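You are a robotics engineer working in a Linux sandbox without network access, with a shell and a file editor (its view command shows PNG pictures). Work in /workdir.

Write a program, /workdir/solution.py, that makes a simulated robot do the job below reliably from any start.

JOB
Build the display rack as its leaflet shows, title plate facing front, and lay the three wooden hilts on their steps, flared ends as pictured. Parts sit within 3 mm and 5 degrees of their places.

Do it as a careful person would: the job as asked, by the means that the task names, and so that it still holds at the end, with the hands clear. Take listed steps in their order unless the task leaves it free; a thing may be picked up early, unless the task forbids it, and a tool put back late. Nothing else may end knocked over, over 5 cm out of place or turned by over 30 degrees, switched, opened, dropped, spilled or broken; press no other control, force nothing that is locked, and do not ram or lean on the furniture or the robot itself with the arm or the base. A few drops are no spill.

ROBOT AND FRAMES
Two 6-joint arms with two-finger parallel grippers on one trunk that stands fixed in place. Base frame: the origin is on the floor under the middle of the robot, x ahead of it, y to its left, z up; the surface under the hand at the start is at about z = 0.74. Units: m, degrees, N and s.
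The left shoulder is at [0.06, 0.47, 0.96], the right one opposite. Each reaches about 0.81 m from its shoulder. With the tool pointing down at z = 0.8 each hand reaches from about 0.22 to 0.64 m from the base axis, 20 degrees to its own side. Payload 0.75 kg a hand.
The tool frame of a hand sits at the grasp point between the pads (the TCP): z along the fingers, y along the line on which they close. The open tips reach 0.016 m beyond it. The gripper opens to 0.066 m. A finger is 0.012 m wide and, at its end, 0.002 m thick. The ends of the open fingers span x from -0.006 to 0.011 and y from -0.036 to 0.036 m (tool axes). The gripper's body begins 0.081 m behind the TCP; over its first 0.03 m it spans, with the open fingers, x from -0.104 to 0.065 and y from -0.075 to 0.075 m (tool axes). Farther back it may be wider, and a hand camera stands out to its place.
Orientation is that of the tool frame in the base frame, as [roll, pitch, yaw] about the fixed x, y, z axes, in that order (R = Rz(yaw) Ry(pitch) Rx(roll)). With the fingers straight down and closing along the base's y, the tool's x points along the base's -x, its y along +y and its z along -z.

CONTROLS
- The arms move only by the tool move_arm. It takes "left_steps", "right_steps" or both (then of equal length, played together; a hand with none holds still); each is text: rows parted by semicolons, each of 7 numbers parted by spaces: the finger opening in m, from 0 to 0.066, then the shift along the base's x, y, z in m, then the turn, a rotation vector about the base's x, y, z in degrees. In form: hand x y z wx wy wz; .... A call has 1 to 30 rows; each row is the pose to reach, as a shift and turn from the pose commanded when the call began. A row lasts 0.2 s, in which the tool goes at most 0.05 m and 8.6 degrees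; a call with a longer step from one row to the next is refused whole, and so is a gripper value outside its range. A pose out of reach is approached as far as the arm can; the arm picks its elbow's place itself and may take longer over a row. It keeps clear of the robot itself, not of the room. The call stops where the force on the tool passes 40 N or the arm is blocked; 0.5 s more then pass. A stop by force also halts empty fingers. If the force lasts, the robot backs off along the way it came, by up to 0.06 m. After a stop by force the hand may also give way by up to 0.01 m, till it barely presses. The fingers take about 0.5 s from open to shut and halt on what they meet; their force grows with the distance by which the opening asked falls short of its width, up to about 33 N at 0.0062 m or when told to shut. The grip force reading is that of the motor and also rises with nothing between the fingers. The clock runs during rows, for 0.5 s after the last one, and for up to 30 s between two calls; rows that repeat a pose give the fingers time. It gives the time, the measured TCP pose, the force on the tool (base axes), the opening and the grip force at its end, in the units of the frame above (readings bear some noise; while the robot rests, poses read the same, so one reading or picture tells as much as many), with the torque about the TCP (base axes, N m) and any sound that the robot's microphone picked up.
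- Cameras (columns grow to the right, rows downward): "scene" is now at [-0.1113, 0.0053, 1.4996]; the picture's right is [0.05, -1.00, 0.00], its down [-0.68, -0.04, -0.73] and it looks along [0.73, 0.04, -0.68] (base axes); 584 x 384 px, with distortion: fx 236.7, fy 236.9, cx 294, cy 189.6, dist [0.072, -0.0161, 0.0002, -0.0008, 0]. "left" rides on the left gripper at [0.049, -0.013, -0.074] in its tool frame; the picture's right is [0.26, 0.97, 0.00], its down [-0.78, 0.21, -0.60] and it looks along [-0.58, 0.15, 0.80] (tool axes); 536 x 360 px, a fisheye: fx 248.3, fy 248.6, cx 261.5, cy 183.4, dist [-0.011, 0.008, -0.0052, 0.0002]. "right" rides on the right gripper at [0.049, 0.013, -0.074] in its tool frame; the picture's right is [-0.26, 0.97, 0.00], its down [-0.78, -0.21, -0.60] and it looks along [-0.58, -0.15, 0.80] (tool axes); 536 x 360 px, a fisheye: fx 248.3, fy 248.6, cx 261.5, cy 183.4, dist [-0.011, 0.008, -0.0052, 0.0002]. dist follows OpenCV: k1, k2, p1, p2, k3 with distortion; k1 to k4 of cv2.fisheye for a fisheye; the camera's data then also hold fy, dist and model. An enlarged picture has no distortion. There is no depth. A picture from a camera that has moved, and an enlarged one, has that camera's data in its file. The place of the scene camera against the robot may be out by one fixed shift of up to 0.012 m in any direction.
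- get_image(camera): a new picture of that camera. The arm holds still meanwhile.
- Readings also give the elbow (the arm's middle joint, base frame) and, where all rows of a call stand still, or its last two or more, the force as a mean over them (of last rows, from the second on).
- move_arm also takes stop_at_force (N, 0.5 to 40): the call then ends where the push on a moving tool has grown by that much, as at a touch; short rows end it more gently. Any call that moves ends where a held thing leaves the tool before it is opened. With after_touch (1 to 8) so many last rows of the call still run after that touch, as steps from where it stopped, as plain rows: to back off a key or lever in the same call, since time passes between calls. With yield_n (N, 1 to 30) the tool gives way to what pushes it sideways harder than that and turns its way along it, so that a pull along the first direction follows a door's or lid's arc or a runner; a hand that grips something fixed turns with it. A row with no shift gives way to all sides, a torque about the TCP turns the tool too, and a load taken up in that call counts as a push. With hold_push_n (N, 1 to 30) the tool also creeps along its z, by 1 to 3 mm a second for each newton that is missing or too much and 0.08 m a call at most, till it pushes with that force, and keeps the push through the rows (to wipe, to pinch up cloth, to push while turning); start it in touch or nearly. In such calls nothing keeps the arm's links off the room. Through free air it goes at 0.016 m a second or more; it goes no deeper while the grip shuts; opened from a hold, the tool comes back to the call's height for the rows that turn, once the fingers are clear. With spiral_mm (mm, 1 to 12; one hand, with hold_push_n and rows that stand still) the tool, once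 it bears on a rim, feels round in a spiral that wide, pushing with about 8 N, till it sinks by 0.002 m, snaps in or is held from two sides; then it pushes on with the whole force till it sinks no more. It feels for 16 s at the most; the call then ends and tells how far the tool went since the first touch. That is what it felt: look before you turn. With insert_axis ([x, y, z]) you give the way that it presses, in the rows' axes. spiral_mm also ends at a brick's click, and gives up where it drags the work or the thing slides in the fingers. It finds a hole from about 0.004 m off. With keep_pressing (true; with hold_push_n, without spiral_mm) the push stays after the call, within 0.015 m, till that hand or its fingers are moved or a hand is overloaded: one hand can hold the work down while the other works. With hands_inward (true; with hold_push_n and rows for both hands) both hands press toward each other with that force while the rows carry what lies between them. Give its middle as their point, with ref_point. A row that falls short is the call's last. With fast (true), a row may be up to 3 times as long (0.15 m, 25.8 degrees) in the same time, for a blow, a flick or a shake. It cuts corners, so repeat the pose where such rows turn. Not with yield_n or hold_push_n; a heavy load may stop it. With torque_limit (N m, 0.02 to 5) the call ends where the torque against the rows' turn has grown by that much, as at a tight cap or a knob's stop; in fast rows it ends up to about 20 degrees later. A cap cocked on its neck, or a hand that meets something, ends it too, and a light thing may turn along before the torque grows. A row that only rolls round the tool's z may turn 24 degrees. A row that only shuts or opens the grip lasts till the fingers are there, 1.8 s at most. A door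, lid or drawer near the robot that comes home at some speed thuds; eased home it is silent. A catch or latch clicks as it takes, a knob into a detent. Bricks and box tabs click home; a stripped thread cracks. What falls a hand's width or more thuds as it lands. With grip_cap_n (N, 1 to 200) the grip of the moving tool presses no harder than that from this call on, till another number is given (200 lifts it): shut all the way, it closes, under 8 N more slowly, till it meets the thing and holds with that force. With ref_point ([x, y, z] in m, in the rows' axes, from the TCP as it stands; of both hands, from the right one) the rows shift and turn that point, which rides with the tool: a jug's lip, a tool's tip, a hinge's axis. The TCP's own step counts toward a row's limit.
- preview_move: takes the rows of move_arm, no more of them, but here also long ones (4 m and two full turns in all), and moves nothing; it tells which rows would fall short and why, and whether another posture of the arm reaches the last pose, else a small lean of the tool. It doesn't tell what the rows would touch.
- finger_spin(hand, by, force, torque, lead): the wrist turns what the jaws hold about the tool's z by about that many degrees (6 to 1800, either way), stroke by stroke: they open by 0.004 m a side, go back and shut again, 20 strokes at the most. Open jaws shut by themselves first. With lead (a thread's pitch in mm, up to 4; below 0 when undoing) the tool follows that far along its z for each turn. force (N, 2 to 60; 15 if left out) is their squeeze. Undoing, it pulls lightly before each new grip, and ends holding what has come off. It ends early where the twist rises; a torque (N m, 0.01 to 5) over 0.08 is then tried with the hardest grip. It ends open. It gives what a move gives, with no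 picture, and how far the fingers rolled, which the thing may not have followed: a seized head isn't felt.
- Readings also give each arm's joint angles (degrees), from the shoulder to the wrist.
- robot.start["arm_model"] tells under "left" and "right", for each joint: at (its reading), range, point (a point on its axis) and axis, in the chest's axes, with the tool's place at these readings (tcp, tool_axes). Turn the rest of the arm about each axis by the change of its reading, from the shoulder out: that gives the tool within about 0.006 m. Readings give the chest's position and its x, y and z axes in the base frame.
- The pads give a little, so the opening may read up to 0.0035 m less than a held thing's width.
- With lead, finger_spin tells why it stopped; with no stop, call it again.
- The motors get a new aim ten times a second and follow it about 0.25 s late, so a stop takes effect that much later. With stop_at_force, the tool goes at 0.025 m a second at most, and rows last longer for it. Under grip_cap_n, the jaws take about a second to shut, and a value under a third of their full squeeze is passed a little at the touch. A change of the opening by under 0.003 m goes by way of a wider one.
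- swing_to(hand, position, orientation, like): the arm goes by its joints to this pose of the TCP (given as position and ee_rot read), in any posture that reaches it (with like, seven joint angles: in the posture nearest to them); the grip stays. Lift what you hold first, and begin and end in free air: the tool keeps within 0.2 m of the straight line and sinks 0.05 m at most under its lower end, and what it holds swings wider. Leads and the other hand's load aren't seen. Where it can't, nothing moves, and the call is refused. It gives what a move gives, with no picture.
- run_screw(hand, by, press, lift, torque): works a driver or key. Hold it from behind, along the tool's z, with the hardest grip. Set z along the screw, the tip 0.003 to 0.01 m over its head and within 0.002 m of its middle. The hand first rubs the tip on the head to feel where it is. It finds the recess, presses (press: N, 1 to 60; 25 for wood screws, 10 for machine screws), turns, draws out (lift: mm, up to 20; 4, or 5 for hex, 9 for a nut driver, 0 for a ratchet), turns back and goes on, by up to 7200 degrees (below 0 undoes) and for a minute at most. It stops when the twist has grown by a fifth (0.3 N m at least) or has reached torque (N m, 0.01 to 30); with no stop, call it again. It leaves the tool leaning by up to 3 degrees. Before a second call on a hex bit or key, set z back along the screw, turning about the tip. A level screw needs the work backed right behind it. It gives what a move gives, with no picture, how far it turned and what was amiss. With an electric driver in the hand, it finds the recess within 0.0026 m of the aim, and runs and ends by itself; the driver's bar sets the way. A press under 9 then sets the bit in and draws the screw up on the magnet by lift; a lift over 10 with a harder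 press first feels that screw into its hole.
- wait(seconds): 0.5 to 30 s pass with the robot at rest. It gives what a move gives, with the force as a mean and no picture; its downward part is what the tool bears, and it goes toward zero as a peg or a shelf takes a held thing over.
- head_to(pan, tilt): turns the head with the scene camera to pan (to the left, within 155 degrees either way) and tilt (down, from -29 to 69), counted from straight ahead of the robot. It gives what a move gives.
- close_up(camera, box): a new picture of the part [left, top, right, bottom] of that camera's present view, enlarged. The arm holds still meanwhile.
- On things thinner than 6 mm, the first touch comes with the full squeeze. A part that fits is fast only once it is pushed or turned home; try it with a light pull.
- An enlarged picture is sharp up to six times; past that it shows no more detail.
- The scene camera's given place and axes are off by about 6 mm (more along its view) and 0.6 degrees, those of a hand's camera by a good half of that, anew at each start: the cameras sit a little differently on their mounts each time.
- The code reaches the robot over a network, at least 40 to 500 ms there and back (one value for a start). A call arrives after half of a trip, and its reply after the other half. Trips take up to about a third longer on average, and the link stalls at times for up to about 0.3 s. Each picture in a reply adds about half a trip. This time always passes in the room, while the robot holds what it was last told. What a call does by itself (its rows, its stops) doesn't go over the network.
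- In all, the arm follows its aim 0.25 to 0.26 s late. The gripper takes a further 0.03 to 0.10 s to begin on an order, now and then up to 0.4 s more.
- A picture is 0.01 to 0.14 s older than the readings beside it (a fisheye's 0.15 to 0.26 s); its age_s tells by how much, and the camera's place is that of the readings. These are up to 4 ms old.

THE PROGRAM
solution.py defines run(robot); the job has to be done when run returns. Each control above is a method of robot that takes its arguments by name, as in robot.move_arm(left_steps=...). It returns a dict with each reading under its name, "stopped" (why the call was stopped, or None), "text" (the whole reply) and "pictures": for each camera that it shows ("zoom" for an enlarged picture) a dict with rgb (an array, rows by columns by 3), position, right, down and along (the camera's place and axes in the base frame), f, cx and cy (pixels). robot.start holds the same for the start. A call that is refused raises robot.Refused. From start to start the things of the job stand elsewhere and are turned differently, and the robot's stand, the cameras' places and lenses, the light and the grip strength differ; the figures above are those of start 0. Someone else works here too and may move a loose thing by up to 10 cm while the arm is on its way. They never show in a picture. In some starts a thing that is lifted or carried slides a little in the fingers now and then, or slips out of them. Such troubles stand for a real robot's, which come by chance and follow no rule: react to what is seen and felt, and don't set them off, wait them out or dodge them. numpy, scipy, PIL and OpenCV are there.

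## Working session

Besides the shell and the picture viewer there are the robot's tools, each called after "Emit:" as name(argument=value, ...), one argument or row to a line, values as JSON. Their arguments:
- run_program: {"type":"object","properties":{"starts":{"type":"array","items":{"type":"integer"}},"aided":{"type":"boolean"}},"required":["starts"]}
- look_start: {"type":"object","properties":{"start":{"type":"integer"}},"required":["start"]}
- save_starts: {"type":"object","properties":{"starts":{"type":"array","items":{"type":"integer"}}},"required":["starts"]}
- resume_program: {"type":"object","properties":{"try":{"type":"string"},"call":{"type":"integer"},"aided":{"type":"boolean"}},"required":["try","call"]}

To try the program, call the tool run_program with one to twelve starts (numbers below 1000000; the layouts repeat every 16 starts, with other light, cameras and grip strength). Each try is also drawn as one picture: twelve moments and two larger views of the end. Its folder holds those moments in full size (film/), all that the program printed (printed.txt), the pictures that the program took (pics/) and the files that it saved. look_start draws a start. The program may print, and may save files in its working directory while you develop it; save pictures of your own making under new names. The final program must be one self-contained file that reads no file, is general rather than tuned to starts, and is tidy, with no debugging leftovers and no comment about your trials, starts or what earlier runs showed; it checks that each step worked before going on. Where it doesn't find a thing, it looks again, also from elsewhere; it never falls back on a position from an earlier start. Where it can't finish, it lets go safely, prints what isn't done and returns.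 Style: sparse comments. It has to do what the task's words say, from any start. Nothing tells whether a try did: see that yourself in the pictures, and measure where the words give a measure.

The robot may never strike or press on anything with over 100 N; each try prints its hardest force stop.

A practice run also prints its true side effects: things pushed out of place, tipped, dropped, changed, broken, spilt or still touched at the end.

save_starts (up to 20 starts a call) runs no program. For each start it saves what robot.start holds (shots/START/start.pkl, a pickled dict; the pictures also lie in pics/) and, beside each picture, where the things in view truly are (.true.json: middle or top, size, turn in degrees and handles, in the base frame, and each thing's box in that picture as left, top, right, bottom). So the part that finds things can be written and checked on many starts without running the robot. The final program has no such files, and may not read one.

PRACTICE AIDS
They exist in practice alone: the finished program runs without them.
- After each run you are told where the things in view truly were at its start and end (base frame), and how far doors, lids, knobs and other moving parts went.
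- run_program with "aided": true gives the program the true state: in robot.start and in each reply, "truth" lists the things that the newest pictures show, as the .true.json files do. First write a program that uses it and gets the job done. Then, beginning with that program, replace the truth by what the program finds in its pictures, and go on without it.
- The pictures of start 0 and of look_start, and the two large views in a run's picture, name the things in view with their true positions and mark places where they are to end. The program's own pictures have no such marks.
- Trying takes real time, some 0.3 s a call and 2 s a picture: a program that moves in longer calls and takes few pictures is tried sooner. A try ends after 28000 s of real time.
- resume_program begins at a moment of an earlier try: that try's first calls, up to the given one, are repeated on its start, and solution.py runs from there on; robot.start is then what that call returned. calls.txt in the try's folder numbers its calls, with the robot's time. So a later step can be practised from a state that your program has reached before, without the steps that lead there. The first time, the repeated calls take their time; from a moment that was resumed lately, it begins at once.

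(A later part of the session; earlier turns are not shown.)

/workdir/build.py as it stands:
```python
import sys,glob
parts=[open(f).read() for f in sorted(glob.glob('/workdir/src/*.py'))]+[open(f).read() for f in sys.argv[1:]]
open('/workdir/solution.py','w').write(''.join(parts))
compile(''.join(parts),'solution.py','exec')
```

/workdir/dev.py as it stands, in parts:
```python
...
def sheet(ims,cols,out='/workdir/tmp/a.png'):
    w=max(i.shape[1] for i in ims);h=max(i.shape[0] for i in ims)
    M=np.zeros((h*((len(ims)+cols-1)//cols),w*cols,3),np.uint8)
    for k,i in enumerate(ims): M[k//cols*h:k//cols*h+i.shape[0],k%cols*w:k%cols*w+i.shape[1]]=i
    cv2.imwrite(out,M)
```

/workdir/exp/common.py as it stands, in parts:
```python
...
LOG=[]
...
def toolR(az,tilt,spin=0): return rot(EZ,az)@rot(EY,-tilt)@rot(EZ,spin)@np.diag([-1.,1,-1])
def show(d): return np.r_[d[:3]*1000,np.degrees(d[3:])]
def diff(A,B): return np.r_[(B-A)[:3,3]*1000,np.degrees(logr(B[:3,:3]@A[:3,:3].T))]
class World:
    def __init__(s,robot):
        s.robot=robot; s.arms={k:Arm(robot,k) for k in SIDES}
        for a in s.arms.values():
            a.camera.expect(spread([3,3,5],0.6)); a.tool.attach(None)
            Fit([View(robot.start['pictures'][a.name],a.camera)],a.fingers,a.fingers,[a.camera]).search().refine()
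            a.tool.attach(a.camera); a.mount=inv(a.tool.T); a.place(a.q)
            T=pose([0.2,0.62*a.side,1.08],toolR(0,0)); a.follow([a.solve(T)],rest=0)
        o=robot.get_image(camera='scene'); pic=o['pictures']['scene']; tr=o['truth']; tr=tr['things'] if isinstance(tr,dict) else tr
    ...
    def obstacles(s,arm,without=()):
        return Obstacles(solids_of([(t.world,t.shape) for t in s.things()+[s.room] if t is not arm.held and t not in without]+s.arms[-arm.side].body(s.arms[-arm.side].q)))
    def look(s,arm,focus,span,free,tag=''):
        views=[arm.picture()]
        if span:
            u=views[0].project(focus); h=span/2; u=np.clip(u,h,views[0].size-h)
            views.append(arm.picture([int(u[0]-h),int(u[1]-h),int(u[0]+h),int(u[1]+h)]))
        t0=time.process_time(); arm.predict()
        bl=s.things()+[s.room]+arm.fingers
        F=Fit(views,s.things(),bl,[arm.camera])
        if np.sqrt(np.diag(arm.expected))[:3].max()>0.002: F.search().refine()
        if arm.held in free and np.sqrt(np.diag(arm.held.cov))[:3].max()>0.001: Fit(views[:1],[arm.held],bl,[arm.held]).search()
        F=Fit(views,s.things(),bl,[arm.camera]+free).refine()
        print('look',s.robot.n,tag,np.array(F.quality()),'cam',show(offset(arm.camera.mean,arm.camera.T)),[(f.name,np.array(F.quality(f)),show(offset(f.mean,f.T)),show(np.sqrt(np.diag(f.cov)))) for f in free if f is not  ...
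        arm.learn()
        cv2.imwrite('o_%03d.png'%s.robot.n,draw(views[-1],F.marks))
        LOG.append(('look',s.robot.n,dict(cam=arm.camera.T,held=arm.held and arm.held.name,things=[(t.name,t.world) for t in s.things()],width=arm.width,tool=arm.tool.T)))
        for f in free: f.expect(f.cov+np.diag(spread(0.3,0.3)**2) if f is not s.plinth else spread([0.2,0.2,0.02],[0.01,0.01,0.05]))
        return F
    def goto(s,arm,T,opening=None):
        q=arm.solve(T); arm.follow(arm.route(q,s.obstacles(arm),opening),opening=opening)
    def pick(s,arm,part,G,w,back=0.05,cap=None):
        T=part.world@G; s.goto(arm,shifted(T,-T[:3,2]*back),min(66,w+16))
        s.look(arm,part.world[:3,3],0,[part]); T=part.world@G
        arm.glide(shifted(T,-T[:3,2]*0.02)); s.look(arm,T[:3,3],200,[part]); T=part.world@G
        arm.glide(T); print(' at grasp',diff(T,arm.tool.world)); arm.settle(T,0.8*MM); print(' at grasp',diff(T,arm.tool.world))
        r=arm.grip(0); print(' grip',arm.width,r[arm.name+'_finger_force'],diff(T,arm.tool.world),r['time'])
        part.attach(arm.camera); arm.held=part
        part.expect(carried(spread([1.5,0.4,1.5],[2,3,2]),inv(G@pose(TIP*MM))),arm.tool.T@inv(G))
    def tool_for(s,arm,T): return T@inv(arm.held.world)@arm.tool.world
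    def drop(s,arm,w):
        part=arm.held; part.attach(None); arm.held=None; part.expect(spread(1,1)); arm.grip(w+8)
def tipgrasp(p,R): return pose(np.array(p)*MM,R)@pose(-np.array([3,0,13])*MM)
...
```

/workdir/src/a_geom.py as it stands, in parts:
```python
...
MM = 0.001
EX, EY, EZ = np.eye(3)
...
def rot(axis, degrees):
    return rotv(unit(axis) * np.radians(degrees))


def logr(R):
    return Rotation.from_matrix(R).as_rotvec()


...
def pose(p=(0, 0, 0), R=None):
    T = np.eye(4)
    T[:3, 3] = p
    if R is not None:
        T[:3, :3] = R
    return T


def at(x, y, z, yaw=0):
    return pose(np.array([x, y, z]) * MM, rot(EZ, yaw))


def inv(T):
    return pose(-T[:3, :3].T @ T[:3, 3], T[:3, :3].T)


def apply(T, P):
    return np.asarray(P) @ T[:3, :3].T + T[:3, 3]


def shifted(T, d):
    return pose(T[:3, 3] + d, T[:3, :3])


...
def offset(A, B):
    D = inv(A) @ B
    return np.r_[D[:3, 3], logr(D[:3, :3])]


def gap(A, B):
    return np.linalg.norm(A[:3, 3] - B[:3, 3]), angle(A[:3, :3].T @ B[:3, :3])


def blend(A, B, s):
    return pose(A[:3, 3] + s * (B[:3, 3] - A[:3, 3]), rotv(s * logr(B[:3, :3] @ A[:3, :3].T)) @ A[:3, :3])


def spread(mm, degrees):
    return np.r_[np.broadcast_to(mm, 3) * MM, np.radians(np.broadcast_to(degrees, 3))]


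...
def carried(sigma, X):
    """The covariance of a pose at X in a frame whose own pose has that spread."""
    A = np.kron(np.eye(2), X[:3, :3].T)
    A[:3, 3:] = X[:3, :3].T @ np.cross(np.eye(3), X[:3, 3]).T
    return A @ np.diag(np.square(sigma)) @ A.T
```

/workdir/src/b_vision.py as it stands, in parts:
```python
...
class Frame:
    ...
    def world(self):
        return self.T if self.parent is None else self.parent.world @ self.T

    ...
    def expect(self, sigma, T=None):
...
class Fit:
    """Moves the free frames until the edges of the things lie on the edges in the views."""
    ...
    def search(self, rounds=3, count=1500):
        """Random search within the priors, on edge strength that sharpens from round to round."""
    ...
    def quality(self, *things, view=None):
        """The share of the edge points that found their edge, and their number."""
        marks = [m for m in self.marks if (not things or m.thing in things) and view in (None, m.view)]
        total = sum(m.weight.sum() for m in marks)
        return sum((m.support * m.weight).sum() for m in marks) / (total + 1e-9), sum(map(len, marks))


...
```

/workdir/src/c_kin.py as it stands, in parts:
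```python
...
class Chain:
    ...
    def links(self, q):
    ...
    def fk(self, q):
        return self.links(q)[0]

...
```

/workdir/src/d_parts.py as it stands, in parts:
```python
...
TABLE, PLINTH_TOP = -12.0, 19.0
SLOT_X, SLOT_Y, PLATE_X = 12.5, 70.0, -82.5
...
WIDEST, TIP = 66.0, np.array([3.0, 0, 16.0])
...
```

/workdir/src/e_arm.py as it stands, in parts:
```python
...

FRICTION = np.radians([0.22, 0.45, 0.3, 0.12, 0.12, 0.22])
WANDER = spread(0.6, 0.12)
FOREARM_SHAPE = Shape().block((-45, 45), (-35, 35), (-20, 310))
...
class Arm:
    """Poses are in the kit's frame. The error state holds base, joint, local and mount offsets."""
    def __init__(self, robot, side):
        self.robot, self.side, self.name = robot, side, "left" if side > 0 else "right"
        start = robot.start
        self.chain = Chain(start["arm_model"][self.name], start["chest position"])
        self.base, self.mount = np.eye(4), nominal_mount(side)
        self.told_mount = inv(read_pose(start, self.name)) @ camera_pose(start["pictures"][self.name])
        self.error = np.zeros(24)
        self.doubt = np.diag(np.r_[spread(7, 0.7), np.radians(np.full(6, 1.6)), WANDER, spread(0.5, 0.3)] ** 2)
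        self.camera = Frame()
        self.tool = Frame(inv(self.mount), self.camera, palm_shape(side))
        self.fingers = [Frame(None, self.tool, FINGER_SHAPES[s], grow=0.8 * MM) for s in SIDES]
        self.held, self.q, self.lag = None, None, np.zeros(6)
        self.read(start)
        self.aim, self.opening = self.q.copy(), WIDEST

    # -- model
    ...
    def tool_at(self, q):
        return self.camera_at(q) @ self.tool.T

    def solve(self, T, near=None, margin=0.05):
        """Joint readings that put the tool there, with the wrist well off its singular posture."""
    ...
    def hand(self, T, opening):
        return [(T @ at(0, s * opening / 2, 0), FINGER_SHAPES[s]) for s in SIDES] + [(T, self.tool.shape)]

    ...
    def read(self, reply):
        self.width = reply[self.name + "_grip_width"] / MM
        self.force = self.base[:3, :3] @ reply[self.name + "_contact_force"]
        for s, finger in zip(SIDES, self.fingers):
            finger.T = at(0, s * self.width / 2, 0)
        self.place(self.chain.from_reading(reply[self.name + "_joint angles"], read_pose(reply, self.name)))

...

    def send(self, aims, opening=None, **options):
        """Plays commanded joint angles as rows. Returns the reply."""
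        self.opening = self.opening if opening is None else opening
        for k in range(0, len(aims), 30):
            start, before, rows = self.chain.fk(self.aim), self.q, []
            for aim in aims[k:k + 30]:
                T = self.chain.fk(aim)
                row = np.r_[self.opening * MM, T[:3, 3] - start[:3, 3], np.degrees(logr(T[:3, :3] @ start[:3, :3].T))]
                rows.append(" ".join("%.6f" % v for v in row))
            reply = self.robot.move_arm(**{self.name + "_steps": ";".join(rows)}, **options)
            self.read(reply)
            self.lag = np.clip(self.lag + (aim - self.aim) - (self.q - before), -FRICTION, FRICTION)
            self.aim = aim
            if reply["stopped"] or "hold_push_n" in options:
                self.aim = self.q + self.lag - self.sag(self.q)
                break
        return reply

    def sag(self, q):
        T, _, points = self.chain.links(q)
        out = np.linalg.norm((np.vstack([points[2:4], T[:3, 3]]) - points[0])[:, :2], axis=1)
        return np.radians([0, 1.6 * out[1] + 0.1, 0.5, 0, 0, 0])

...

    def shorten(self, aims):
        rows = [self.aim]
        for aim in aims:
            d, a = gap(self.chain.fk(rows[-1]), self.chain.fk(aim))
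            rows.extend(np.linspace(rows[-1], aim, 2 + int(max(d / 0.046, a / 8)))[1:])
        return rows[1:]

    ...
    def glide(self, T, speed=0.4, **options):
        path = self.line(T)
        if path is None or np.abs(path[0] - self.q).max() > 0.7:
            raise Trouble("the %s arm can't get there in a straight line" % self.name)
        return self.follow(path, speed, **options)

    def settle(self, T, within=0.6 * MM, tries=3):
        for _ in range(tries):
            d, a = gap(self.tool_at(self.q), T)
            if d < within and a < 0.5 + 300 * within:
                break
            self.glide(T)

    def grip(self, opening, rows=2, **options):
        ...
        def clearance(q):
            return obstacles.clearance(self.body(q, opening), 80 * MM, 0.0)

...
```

```bash
cd /workdir; cut -c1-330 runs/012_start1/printed.txt | sed 's/array//g; s/  */ /g' | head -32
```

```text
swing 4.1 [-0.21 0.42 1.04 0.22 0.24 -0.36] [-4.2 5.9 -9.89] [-5.6, 5.6, 1.4] 
wait 5.7 [-0.21 0.55 0.85 0.19 0.17 -0.36] [ -3.4 5.3 -10.09] [-5.9, 5.7, 1.2] 
wait 7.2 [-0.21 0.57 0.82 0.19 0.15 -0.35] [ -3.31 5.11 -10.09] [-4.9, 5.3, 1.0] 
zero1 8.0 [-0.19 0.57 0.8 0.14 0.15 -0.33] [-3.21 5.02 -9.99] [-4.4, 4.9, 1.0] 
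zero1 8.8 [-0.18 0.6 0.76 0.13 0.18 -0.33] [-3.21 4.9 -9.99] [-4.4, 4.5, 0.9] 
zero1 9.5 [-0.18 0.62 0.72 0.13 0.19 -0.33] [ -3.11 4.8 -10. ] [-4.9, 3.8, 1.2] 
zero1 10.3 [-0.17 0.57 0.75 0.16 0.19 -0.33] [-3.29 4.79 -9.8 ] [-5.0, 5.0, 0.9] 
zero1 11.1 [-0.17 0.59 0.73 0.16 0.18 -0.34] [-3.2 4.7 -9.8] [-4.8, 4.1, 1.2] 
zero1 11.8 [-0.17 0.59 0.73 0.16 0.18 -0.34] [-3.2 4.7 -9.8] [-4.8, 4.1, 1.8] 
zero10 14.4 [-0.15 0.62 0.67 0.14 0.17 -0.32] [-3.09 4.39 -9.79] [-3.3, 4.3, 0.5] 
zero10 17.0 [-0.15 0.65 0.65 0.14 0.16 -0.32] [-3. 4.3 -9.89] [-3.7, 4.0, 0.8] 
zero10 19.5 [-0.14 0.7 0.56 0.14 0.14 -0.32] [-2.71 3.92 -9.9 ] [-3.3, 2.1, 1.4] 
zero10 22.1 [-0.14 0.74 0.5 0.14 0.16 -0.32] [ -2.61 3.81 -10. ] [-1.7, 2.8, 1.1] 
other 22.9 [-0.13 0.76 0.5 0.12 0.14 -0.26] [ -2.61 3.71 -10.09] [-2.5, 2.4, 0.7] 
other 23.6 [-0.13 0.76 0.5 0.12 0.14 -0.26] [ -2.61 3.71 -10.09] [-2.4, 1.3, 0.1] 
other 24.4 [-0.13 0.76 0.5 0.12 0.14 -0.26] [ -2.61 3.71 -10.09] [-2.6, 2.2, 0.1] 
other 25.1 [-0.12 0.77 0.49 0.12 0.14 -0.26] [ -2.62 3.62 -10.09] [-2.7, 1.7, 0.1] 
swing0 25.9 [-0.12 0.78 0.49 0.12 0.13 -0.25] [ -2.62 3.62 -10.19] [-2.3, 3.1, 0.3] 
swing0 26.7 [-0.12 0.78 0.49 0.12 0.13 -0.25] [ -2.62 3.62 -10.19] [-2.5, 2.4, 2.2] 
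swing0 27.4 [-0.12 0.78 0.49 0.12 0.13 -0.25] [ -2.62 3.62 -10.19] [-1.6, 1.6, 0.9] 
swing0 28.2 [-0.11 0.8 0.46 0.13 0.14 -0.25] [ -2.61 3.51 -10.3 ] [-1.7, 2.8, 0.5] 
swing0 29.0 [-0.11 0.8 0.46 0.13 0.14 -0.25] [ -2.61 3.51 -10.3 ] [-0.9, 2.2, -0.3] 
swingdown 29.8 [-0.12 0.78 0.5 0.12 0.04 -0.25] [ -2.5 3.4 -10.3] [-1.4, 1.8, 1.2] 
swingdown 30.6 [-0.12 0.82 0.54 0.12 -0.22 -0.24] [ -2.1 2.9 -10.7] [-1.1, 1.7, 2.8] 
swingdown 31.3 [-0.12 0.98 0.52 0.09 -0.56 -0.17] [ -1.4 2.19 -11.9 ] [0.7, 0.5, 2.7] 
swingdown 32.1 [-0.12 1.02 0.84 0.04 -1.04 -0.08] [ -1.5 2.3 -13.8] [0.4, 0.5, 3.0] 
swingdown 32.9 [-0.11 1.21 0.89 0.02 -1.19 -0.05] [ -1.59 2.29 -15.7 ] [-0.2, 0.0, 2.9] 
swingdown 33.6 [-0.11 1.42 0.89 0.01 -1.45 -0.03] [ -1.31 1.91 -17.6 ] [0.2, -0.6, 2.6] 
force 34.4 [-0.11 1.48 1.12 -0.09 -1.72 0.13] [ -1.5 2.3 -19.2] [1.3, -0.1, 2.6] 
force 35.2 [-0.12 1.54 1.36 -0.09 -2.01 0.15] [ -1.8 2.6 -20.9] [1.9, 0.6, 2.7] 
force 35.9 [-0.11 1.74 1.41 -0.12 -2.32 0.18] [ -1.6 2.2 -22.91] [1.6, -0.6, 2.5] 
force 36.7 [-0.12 2.02 1.44 -0.17 -2.65 0.27] [ -1.2 2. -25.49] [1.5, -0.3, 1.9] 
```

```bash
cd /workdir; rm -f tmp/a.png; R=runs/011_start1; ls $R/film; ./py - <<'E'
from dev import *
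R='runs/011_start1/'
f=sorted(glob.glob(R+'film/*.png')); print([cv2.imread(x).shape for x in f[-3:]])
ims=[cv2.imread(R+'pics/'+n+'.png') for n in ('193_left','116_left')]+[cv2.imread('runs/005_start0/pics/%s_zoom.png'%n) for n in ('007','015')]
sheet([(255*(i/255.)**0.7).astype(np.uint8) for i in ims],2)
E
```

```text
00_0s.png
01_17s.png
02_29s.png
03_48s.png
04_59s.png
05_84s.png
06_108s.png
07_165s.png
08_186s.png
09_224s.png
10_250s.png
11_305s.png
[(400, 640, 3), (400, 640, 3), (400, 640, 3)]
```

View /workdir/tmp/a.png

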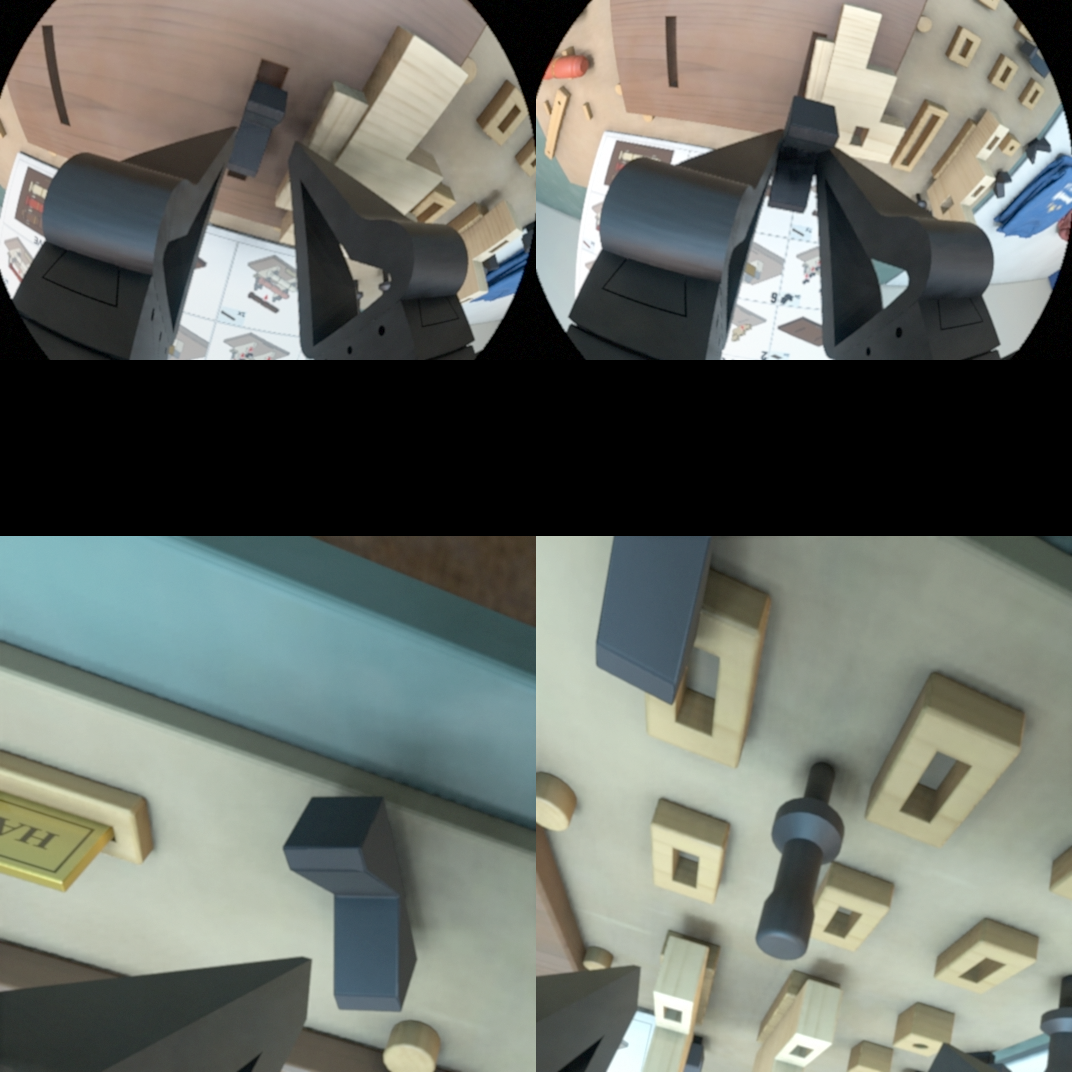

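```bash
cd /workdir; python3 - <<'E'
p='/workdir/src/e_arm.py'; s=open(p).read()
s=s.replace("FRICTION = np.radians([0.22, 0.45, 0.3, 0.12, 0.12, 0.22])\n","""FRICTION = np.radians([0.18, 0.3, 0.38, 0.15, 0.15, 0.25])
LOAD_FRICTION = np.radians([0, 0.08, 0, 0, 0, 0])
SAG = np.radians([0, 0.17, 0.2, 1.5, 0.8, 0])
""")
s=s.replace("""        self.held, self.q, self.lag = None, None, np.zeros(6)
        self.read(start)
        self.aim, self.opening = self.q.copy(), WIDEST
""","""        self.held, self.q, self.opening = None, None, WIDEST
        self.bias, self.band, self.way = np.zeros(6), np.zeros(6), np.zeros(6)
        self.read(start)
        self.anchor()
""")
old=s[s.index("    def send(self, aims"):s.index("    def shorten(self, aims):")]
new='''    def anchor(self):
        """Makes the commanded pose a known one, where the arm is."""
        self.way = np.zeros(6)
        self.aim = self.q + self.lead(self.q, self.way)
        T = self.chain.fk(self.aim)
        self.read(self.robot.swing_to(hand=self.name, position=T[:3, 3].tolist(),
                                      orientation=Rotation.from_matrix(T[:3, :3]).as_euler("xyz", degrees=True).tolist(),
                                      like=np.degrees(np.insert(self.aim, 2, 0)).tolist()))

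    def send(self, aims, opening=None, **options):
        """Plays commanded joint angles as rows. Returns the reply."""
        self.opening = self.opening if opening is None else opening
        for k in range(0, len(aims), 30):
            start, rows = self.chain.fk(self.aim), []
            for self.aim in aims[k:k + 30]:
                T = self.chain.fk(self.aim)
                row = np.r_[self.opening * MM, T[:3, 3] - start[:3, 3], np.degrees(logr(T[:3, :3] @ start[:3, :3].T))]
                rows.append(" ".join("%.6f" % v for v in row))
            reply = self.robot.move_arm(**{self.name + "_steps": ";".join(rows)}, **options)
            self.read(reply)
            if reply["stopped"]:
                self.anchor()
                break
        return reply

    def lead(self, q, way):
        """How far the command must lie from joints that last went that way."""
        T, axes, points = self.chain.links(q)
        weights = [(2, 7.8, blend(pose(points[1]), pose(points[2]), 0.75)[:3, 3]),
                   (3, 7.2, 0.38 * points[2] + 0.62 * points[3]), (6, 7.4, points[3] + 0.095 * T[:3, 2])]
        load = sum(w * (np.arange(6) < n) * np.cross(axes, p - points)[:, 2] for n, w, p in weights)
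        return self.bias + SAG * load + way * (FRICTION + self.band + LOAD_FRICTION * np.abs(load))

    def follow(self, path, speed=1.0, rest=0, touching=False, **options):
        """Goes through joint readings, leading each joint by its friction and sag."""
        path = np.vstack([self.q, path])
        fine = np.vstack([np.linspace(a, b, 2 + int(np.abs(b - a).max() / 0.03))[1:] for a, b in zip(path, path[1:])])
        fine = np.vstack([self.q, fine])
        poses = [self.chain.fk(q) for q in fine]
        cost = [max(d / 0.036, a / 6.5) + 1e-6 for d, a in map(gap, poses, poses[1:])]
        cost = np.r_[0, np.cumsum(cost)] / speed
        s = np.linspace(0, 1, 2 + int(1.25 * cost[-1]))[1:]
        s = cost[-1] * (s - 0.25 * np.sin(2 * np.pi * s) / (2 * np.pi))
        rows = np.array([np.interp(s, cost, column) for column in fine.T]).T
        way, turn, last, aims = self.way, self.q, self.q, []
        for q in rows:
            turned = way * (q - last) <= 0
            turn = np.where(turned, turn, q)
            way = np.where(np.abs(q - turn) > np.radians(0.04), np.sign(q - turn), way)
            aims.append(q + self.lead(q, way))
            last = q
        before, reversed_ = self.q, way * self.way < 0
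        reply = self.send(self.shorten(aims) + aims[-1:] * rest, **options)
        if not reply["stopped"]:
            self.way = way
            if not touching:
                self.adapt(before, reversed_)
        return reply

    def adapt(self, before, reversed_):
        miss = self.aim - self.q - self.lead(self.q, self.way)
        travel = np.abs(self.q - before)
        sure = (travel > np.radians(0.08)) | (self.way * miss > 0)
        widen = 0.3 * self.way * miss * (sure & reversed_) * (travel.max() < 0.15)
        widen = np.clip(self.band + widen, -0.7 * FRICTION, 1.5 * FRICTION) - self.band
        self.band += widen
        self.bias += sure * miss - self.way * widen

'''
s=s.replace(old,new)
s=s.replace('''    def settle(self, T, within=0.6 * MM, tries=3):
        for _ in range(tries):
            d, a = gap(self.tool_at(self.q), T)
            if d < within and a < 0.5 + 300 * within:
                break
            self.glide(T)
''','''    def creep(self, T, way, stops):
        """Nears a pose in steps along one way, so that the joints keep their lag and each step mends the last."""
        for stop in stops:
            if (T[:3, 3] - self.tool_at(self.q)[:3, 3]) @ way > (stop + 0.8) * MM:
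                self.glide(shifted(T, -way * stop * MM))
''')
open(p,'w').write(s)
p='/workdir/exp/common.py'; s=open(p).read()
s=s.replace("arm.glide(T); print(' at grasp',diff(T,arm.tool.world)); arm.settle(T,0.8*MM); print(' at grasp',diff(T,arm.tool.world))","arm.creep(T,T[:3,2],(10,4,0)); print(' at grasp',diff(T,arm.tool.world))")
s=s.replace("s.look(arm,T[:3,3],200,[part]); T=part.world@G","s.look(arm,T[:3,3],0,[part]); T=part.world@G")
s=s.replace("""        if arm.held in free and np.sqrt(np.diag(arm.held.cov))[:3].max()>0.001: Fit(views[:1],[arm.held],bl,[arm.held]).search()
""","""        if arm.held in free:
            arm.held.expect(carried(spread([1,0.3,1],[0.7,3,0.7]),inv(arm.tool.T@pose(TIP*MM))@arm.held.T)); Fit(views[:1],[arm.held],bl,[arm.held]).search()
""")
s=s.replace("[(f.name,np.array(F.quality(f)),show(offset(f.mean,f.T)),show(np.sqrt(np.diag(f.cov)))) for f in free if f is not s.plinth],","*[x for f in free if f is not s.plinth for x in (f.name,np.array(F.quality(f)),show(offset(f.mean,f.T)))],")
s=s.replace("class World:","""_follow=Arm.follow
def follow(self,path,*a,**k):
    q0=self.q; r=_follow(self,path,*a,**k); LOG.append(('follow',self.name,dict(q0=q0,want=np.array(path)[-1],q=self.q,aim=self.aim,way=self.way,bias=self.bias.copy(),band=self.band.copy(),touching=k.get('touching'),held=self.held and self.held.name))); return r
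Arm.follow=follow
class World:""")
open(p,'w').write(s)
E
cat > exp/e3.py <<'E'

def trials(W,arm,goal,depth,host,plan):
    part=arm.held
    for n,(dx,dy,dz) in enumerate(plan+[(0,0,0)]*4):
        G=goal(); up=lambda h: shifted(G,np.array([dx,dy,h])*MM)@pose(R=rot(EZ,dz))
        arm.glide(shifted(arm.tool.world,[0,0,max(0.001,G[2,3]+(depth+16)*MM-part.world[2,3])]),touching=True)
        arm.glide(W.tool_for(arm,up(depth+12)))
        W.look(arm,G[:3,3],0,[part,host]); G=goal(); es=[]
        for h in (7,4,1.5):
            arm.glide(W.tool_for(arm,up(depth+h))); es.append(diff(up(depth+h),part.world))
        pre=diff(G,part.world)
        arm.glide(W.tool_for(arm,up(depth-4)),0.06,touching=True); mid=diff(G,part.world); end=mid
        if mid[2]<depth-2:
            arm.glide(shifted(arm.tool.world,[0,0,-(mid[2]+4)*MM]),0.1,touching=True); end=diff(G,part.world)
        print('TRIAL',part.name,dx,dy,dz,'steps',es[0][:3],es[1][:3],'pre',pre,'mid',mid[:3],'end',end,'OK' if end[2]<2 else 'no')
        if n>=len(plan) and end[2]<2: return True
def body(robot):
    W=World(robot); arm=W.arms[1]; other=W.arms[-1]
    ups=sorted([p for p in W.parts if p.name=='upright'],key=lambda p:p.T[1,3]); up=ups[0]
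    def inspect(part,p):
        if abs(W.O[1]-0.01)>0.02: return
        T=part.world.copy(); T[:3,:3]=rot(EZ,35); T[:3,3]=[-0.03,0.0,0.16]
        W.goto(arm,W.tool_for(arm,T)); c=apply(part.world,np.array(p)*MM)
        R=toolR(90,62); W.goto(other,pose(c-R[:,2]*0.07-R[:,0]*0.05,R))
        W.look(other,c,70,[]); W.look(other,c,140,[]); W.goto(other,pose([-0.2,-0.5,0.3],toolR(0,0)))
    W.goto(arm,pose([0,0.15,0.2],toolR(0,10))); W.look(arm,None,0,[W.plinth])
    W.pick(arm,up,tipgrasp([8,0,35],toolR(0,15)),19,0.07)
    arm.glide(shifted(arm.tool.world,[0,0,0.04]),touching=True); W.look(arm,up.world[:3,3],0,[up]); inspect(up,[-35,0,-10])
    goal=lambda: W.plinth.world@at(SLOT_X,SLOT_Y,PLINTH_TOP)
    W.goto(arm,W.tool_for(arm,shifted(goal(),[0,0,0.04])))
    if not trials(W,arm,goal,15,W.plinth,[(0,0,0),(0,0.8,0),(0,-0.8,0),(0,1.5,0),(0,-1.5,0),(1.5,0,0),(-1.5,0,0)]): return
    W.drop(arm,19); arm.glide(shifted(arm.tool.world,[0,0,0.08])); W.look(arm,up.world[:3,3],200,[up,W.plinth]); print('upright',diff(goal(),up.world))
    best=None; ob=None
    for sd in [p for p in W.parts if p.name=='saddle']:
        for k in (0,180):
            G=pose(R=rot(EZ,k))@tipgrasp([0,0,5],toolR(0,10)); q=arm.solve(sd.world@G)
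            if q is not None and arm.solve(shifted(sd.world@G,[0,0,0.07])) is not None:
                c=W.obstacles(arm,[sd]).clearance(arm.hand(sd.world@G,32))-abs(q[5])*0.002
                if best is None or c>best[0]: best=(c,sd,k)
    c,sd,k=best; sd.T=sd.T@pose(R=rot(EZ,k)); sd.expect(sd.sg); print('saddle',c,sd.T[:3,3])
    W.pick(arm,sd,tipgrasp([0,0,5],toolR(0,10)),16)
    arm.glide(shifted(arm.tool.world,[0,0,0.04]),touching=True); W.look(arm,sd.world[:3,3],0,[sd]); inspect(sd,[0,0,-5])
    goal=lambda: up.world@at(0,0,60)
    W.goto(arm,W.tool_for(arm,shifted(goal(),[-0.01,0,0.04])))
    trials(W,arm,goal,10.3,up,[(0,0,0),(0,0.7,0),(0,-0.7,0),(0,1.3,0),(0,-1.3,0),(1.2,0,0),(-1.2,0,0)])
    W.drop(arm,16); arm.glide(shifted(arm.tool.world,[0,0,0.04])); W.look(arm,sd.world[:3,3],200,[sd,up]); print('saddle',diff(goal(),sd.world))
E
./py build.py exp/common.py exp/e3.py; ./py - <<'E'
from dev import *
st=pickle.load(open('shots/0/start.pkl','rb'))
class R:
    start=st
    def swing_to(**k): print(k); return st
    def move_arm(**k): print(k); return st
a=Arm(R,1); print(np.degrees(a.lead(a.q,0*a.q)),np.degrees(a.lead(a.q,0*a.q+1)))
a.glide(shifted(a.tool.world,[0,0,-0.02]))
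E
```

```text
{'hand': 'left', 'position': [0.3424892714639153, 0.4125427617847722, 1.0247947888506446], 'orientation': [-179.93790223126456, 0.19438886198140906, 179.95032460514597], 'like': [11.500962102040551, -13.015050620499565, 0.0, 110.9492715985447, 0.022495263686045982, 81.86293178909746, 11.448036768306338]}
[ 0.   -0.57 -0.7   0.    0.01  0.  ] [ 0.18 -0.   -0.32  0.15  0.16  0.25]
{'left_steps': '0.066000 -0.000430 0.000087 -0.014853 0.159981 0.786186 0.000071;0.066000 -0.000399 0.000081 -0.024882 0.160675 0.789564 0.000084'}
```

```bash
cd /workdir && ls && wc -l src/*.py exp/*.py && cat src/a_geom.py
```

```text
build.py
bun.py
bundle.py
calib.pkl
cams.pkl
dev.py
errfit.py
errmodel.py
exp
explib.py
fitgeo.py
geo.json
mont.py
pics
plot.py
py
rect0.py
runs
shots
solution.py
src
start0
tmp
  291 src/a_geom.py
  291 src/b_vision.py
   78 src/c_kin.py
  126 src/d_parts.py
  248 src/e_arm.py
   92 exp/common.py
   48 exp/e1.py
   19 exp/e2.py
   46 exp/e3.py
 1239 total
import copy
import itertools

import cv2
import numpy as np
from scipy.spatial import ConvexHull
from scipy.spatial.transform import Rotation

MM = 0.001
EX, EY, EZ = np.eye(3)


# ---------------------------------------------------------------- poses

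def unit(v):
    v = np.asarray(v, float)
    return v / np.maximum(np.linalg.norm(v, axis=-1, keepdims=True), 1e-12)


def rotv(v):
    return cv2.Rodrigues(np.asarray(v, float))[0]


def rot(axis, degrees):
    return rotv(unit(axis) * np.radians(degrees))


def logr(R):
    return Rotation.from_matrix(R).as_rotvec()


def angle(R):
    return np.degrees(np.arccos(np.clip((np.trace(R[:3, :3]) - 1) / 2, -1, 1)))


def between(a, b):
    return np.degrees(np.arccos(np.clip(unit(a) @ unit(b), -1, 1)))


def align(a, b):
    c = np.cross(a, b)
    return rot(c, between(a, b)) if np.linalg.norm(c) > 1e-9 else np.eye(3)


def pose(p=(0, 0, 0), R=None):
    T = np.eye(4)
    T[:3, 3] = p
    if R is not None:
        T[:3, :3] = R
    return T


def at(x, y, z, yaw=0):
    return pose(np.array([x, y, z]) * MM, rot(EZ, yaw))


def inv(T):
    return pose(-T[:3, :3].T @ T[:3, 3], T[:3, :3].T)


def apply(T, P):
    return np.asarray(P) @ T[:3, :3].T + T[:3, 3]


def shifted(T, d):
    return pose(T[:3, 3] + d, T[:3, :3])


def nudge(T, d):
    return T @ pose(d[:3], rotv(d[3:]))


def offset(A, B):
    D = inv(A) @ B
    return np.r_[D[:3, 3], logr(D[:3, :3])]


def gap(A, B):
    return np.linalg.norm(A[:3, 3] - B[:3, 3]), angle(A[:3, :3].T @ B[:3, :3])


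def blend(A, B, s):
    return pose(A[:3, 3] + s * (B[:3, 3] - A[:3, 3]), rotv(s * logr(B[:3, :3] @ A[:3, :3].T)) @ A[:3, :3])


def spread(mm, degrees):
    return np.r_[np.broadcast_to(mm, 3) * MM, np.radians(np.broadcast_to(degrees, 3))]


# ---------------------------------------------------------------- shapes

class Convex:
    def __init__(self, points):
        hull = ConvexHull(points)
        self.points = np.asarray(points)[hull.vertices]
        planes = np.unique(np.round(hull.equations, 6), axis=0)
        self.n, self.d = planes[:, :3], planes[:, 3]
        self.centre = (self.points.min(0) + self.points.max(0)) / 2
        self.radius = np.linalg.norm(self.points - self.centre, axis=1).max()
        pitch = max(2.5 * MM, self.radius / 14)
        ends = [hull.points[np.intersect1d(hull.simplices[i], hull.simplices[j])]
                for i, near in enumerate(hull.neighbors) for j in near
                if i < j and hull.equations[i, :3] @ hull.equations[j, :3] < 0.999]
        skin = np.vstack([np.linspace(a, b, 2 + int(np.linalg.norm(a - b) / pitch)) for a, b in ends])
        self.skin = np.unique(np.round(skin, 5), axis=0)

    def moved(self, T):
        other = copy.copy(self)
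        other.n = self.n @ T[:3, :3].T
        other.d = self.d - other.n @ T[:3, 3]
        other.centre, other.skin = apply(T, self.centre), apply(T, self.skin)
        return other

    def distance(self, P):
        return (P @ self.n.T + self.d).max(-1)

    def blocks(self, eye, P, grow):
        ray = P - eye
        s = np.clip(ray @ (self.centre - eye) / (ray * ray).sum(1), 0, 1)
        near = np.linalg.norm(eye + s[:, None] * ray - self.centre, axis=1) < self.radius + 2 * abs(grow)
        if near.any():
            rate = ray[near] @ self.n.T
            rate[np.abs(rate) < 1e-12] = 1e-12
            t = (grow - self.d - self.n @ eye) / rate
            enter = np.where(rate < 0, t, 0).max(1)
            leave = np.where(rate > 0, t, 1).min(1)
            near[near] = np.maximum(enter, 0) < np.minimum(leave, 1)
        return near


class Shape:
    """Edges to look for and convex solids that hide them. Built in mm, kept in m."""

    def __init__(self, tone=0):
        self.tone = tone
        self.rows, self.cones, self.solids, self.groups = [], [], [], 0
        self._table = None

    def edge(self, a, b, n1, n2, bevel=0.0, weight=1.0, sign=0, outline=False, same=False):
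        self.groups += not same
        self.rows.append(np.r_[np.multiply(a, MM), np.multiply(b, MM), n1, n2, bevel * MM, weight, sign,
                               outline, self.groups])
        return self

    @property
    def table(self):
        if self._table is None:
            self._table = np.array(self.rows).reshape(-1, 17)
        return self._table

    @property
    def points(self):
        return np.vstack([s.points for s in self.solids])

    def solid(self, points):
        self.solids.append(Convex(np.asarray(points, float) * MM))
        return self

    def block(self, x, y, z):
        return self.solid(list(itertools.product(x, y, z)))

    def box(self, x, y, z, bevel=0.0, foot=0.0, weight=1.0):
        ends = (x, y, z)
        for k in range(3):
            i, j = (k + 1) % 3, (k + 2) % 3
            for a, b in itertools.product((0, 1), (0, 1)):
                p = np.zeros((2, 3))
                p[:, k], p[:, i], p[:, j] = ends[k], ends[i][a], ends[j][b]
                w = foot if p[:, 2].max() == z[0] else 1
                if w:
                    self.edge(*p, np.eye(3)[i] * (2 * a - 1), np.eye(3)[j] * (2 * b - 1), bevel, w * weight)
        return self.block(x, y, z)

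    def slab(self, outline, half, bevel=0.0, skip=()):
        """An anticlockwise outline in x, z drawn out along y."""
        p = np.array(outline, float)
        side = unit(np.roll(p, -1, 0) - p)
        normal = np.c_[side[:, 1], np.zeros(len(p)), -side[:, 0]]
        for i in range(len(p)):
            j = (i + 1) % len(p)
            if i not in skip:
                for s in (-1, 1):
                    self.edge([p[i, 0], s * half, p[i, 1]], [p[j, 0], s * half, p[j, 1]], normal[i], s * EY, bevel)
            convex = side[i, 0] * side[j, 1] - side[i, 1] * side[j, 0] > 0
            if convex or not (i in skip or j in skip):
                self.edge([p[j, 0], -half, p[j, 1]], [p[j, 0], half, p[j, 1]], normal[i], normal[j],
                          bevel * convex, 1 if convex else 0.5)
        return self

    def rim(self, corners, normal, weight=1.0, sign=0, curved=False):
        """The mouth of a hole; sign 1 says that the hole is the darker side."""
        c = np.array(corners, float)
        for i, (a, b) in enumerate(zip(c, np.roll(c, -1, 0))):
            inward = unit(np.cross(normal, b - a))
            inward *= np.sign(inward @ (c.mean(0) - a))
            self.edge(a, b, normal, inward, -1, weight, sign, same=curved and i % 4 > 0)
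        return self

    def slot(self, x, y, z, length, width, sign=1):
        return self.rim([[x + i * length / 2, y + j * width / 2, z]
                         for i, j in ((-1, -1), (1, -1), (1, 1), (-1, 1))], EZ, sign=sign)

    def bore(self, x, y, z, radius, up=1):
        a = np.arange(16) * np.pi / 8
        r = radius * 1.013
        return self.rim(np.c_[x + r * np.cos(a), y + r * np.sin(a), np.full(16, z)], up * EZ, sign=1, curved=True)

    def turned(self, profile, x=0.0, y=0.0, creases=(), body=None, outline=True):
        """A profile of (z, radius) points turned about an axis along z."""
        p = np.array(profile, float)
        side = unit(np.diff(p, axis=0))
        normal = np.c_[-side[:, 1], side[:, 0]]
        a = np.arange(25) * np.pi / 12
        ring = np.c_[np.cos(a), np.sin(a), np.zeros(25)]
        centre = np.array([x, y, 0.0])
        for i in range(len(p) - 1) if outline else ():
            if abs(side[i, 0]) > 0.3:
                self.groups += 2
                self.cones.append((centre * MM, p[i] * MM, p[i + 1] * MM, normal[i], self.groups))
            if i and side[i - 1, 0] * side[i, 1] - side[i - 1, 1] * side[i, 0] < -0.3 or i in creases:
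                c = centre + p[i, 0] * EZ + ring * p[i, 1] * 1.006
                for k in range(24):
                    out = unit(ring[k] + ring[k + 1])
                    self.edge(c[k], c[k + 1], *(n[0] * EZ + n[1] * out for n in normal[i - 1:i + 1]),
                              outline=i not in creases, same=k % 6 > 0)
        for piece in body or [profile]:
            self.solid([centre + z * EZ + r * e for z, r in piece for e in ring[:24:2]])
        return self

    def edges(self, eye):
        """Rows of a, b, outward, weight, sign, group of the edges that face the eye."""
        e = self.table
        a, b, n1, n2 = e[:, 0:3], e[:, 3:6], e[:, 6:9], e[:, 9:12]
        bevel, weight, sign, outline, group = e[:, 12:].T
        sight = unit(eye - (a + b) / 2)
        f1, f2 = (n1 * sight).sum(1), (n2 * sight).sum(1)
        hole = bevel < 0
        contour = ~hole & (np.minimum(f1, f2) < 0.04)
        keep = np.where(hole, f1 > 0.12, (np.maximum(f1, f2) > 0.05) & (contour | (outline == 0)))
        mid = unit(n1 + n2)
        across = unit(np.cross(b - a, sight))
        across *= np.sign((across * mid).sum(1))[:, None]
        out = np.where(contour[:, None], across, mid)
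        move = np.maximum(bevel, 0)[:, None] * (out - mid / np.maximum((mid * n1).sum(1), 0.3)[:, None])
        out = np.where(hole[:, None], -n2, out)
        sign = np.where(contour, self.tone, sign)
        weight = weight * np.where(contour | hole, 1, 0.6)
        rows = [np.c_[a + move, b + move, out, weight, sign, group][keep]]
        for centre, p, q, n, group in self.cones:
            v = eye - centre
            c = (n[1] * p[1] + n[0] * (p[0] - v[2])) / (n[1] * np.hypot(v[0], v[1]) + 1e-12)
            for k in (0, 1) if abs(c) < 0.97 else ():
                phi = np.arctan2(v[1], v[0]) + (2 * k - 1) * np.arccos(c)
                d = np.array([np.cos(phi), np.sin(phi), 0])
                rows.append(np.r_[centre + p[0] * EZ + p[1] * d, centre + q[0] * EZ + q[1] * d,
                                  n[0] * EZ + n[1] * d, 1, self.tone, group - k][None])
        return np.vstack(rows)


class Obstacles:
    def __init__(self, solids):
        self.solids = solids
        self.n = np.vstack([s.n for s in solids])
        self.d = np.concatenate([s.d for s in solids])
        self.first = np.cumsum([0] + [len(s.d) for s in solids[:-1]])

    def clearance(self, placed, enough=30 * MM, floor=-1.0):
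        """The least distance to shapes at poses, or about so; gives up below the floor."""
        for T, shape in placed:
            for solid in shape.solids:
                rough = np.maximum.reduceat(self.n @ apply(T, solid.centre) + self.d, self.first) - solid.radius
                near = np.flatnonzero(rough < enough)
                mine = solid.moved(T) if len(near) else None
                for i in near[np.argsort(rough[near])]:
                    other = self.solids[i]
                    if mine.distance(other.centre) - other.radius < enough:
                        enough = min(enough, other.distance(mine.skin).min(), mine.distance(other.skin).min())
                        if enough < floor:
                            return enough
        return enough


def solids_of(placed):
    return [solid.moved(T) for T, shape in placed for solid in shape.solids]


def carried(sigma, X):
    """The covariance of a pose at X in a frame whose own pose has that spread."""
    A = np.kron(np.eye(2), X[:3, :3].T)
    A[:3, 3:] = X[:3, :3].T @ np.cross(np.eye(3), X[:3, 3]).T
    return A @ np.diag(np.square(sigma)) @ A.T
```

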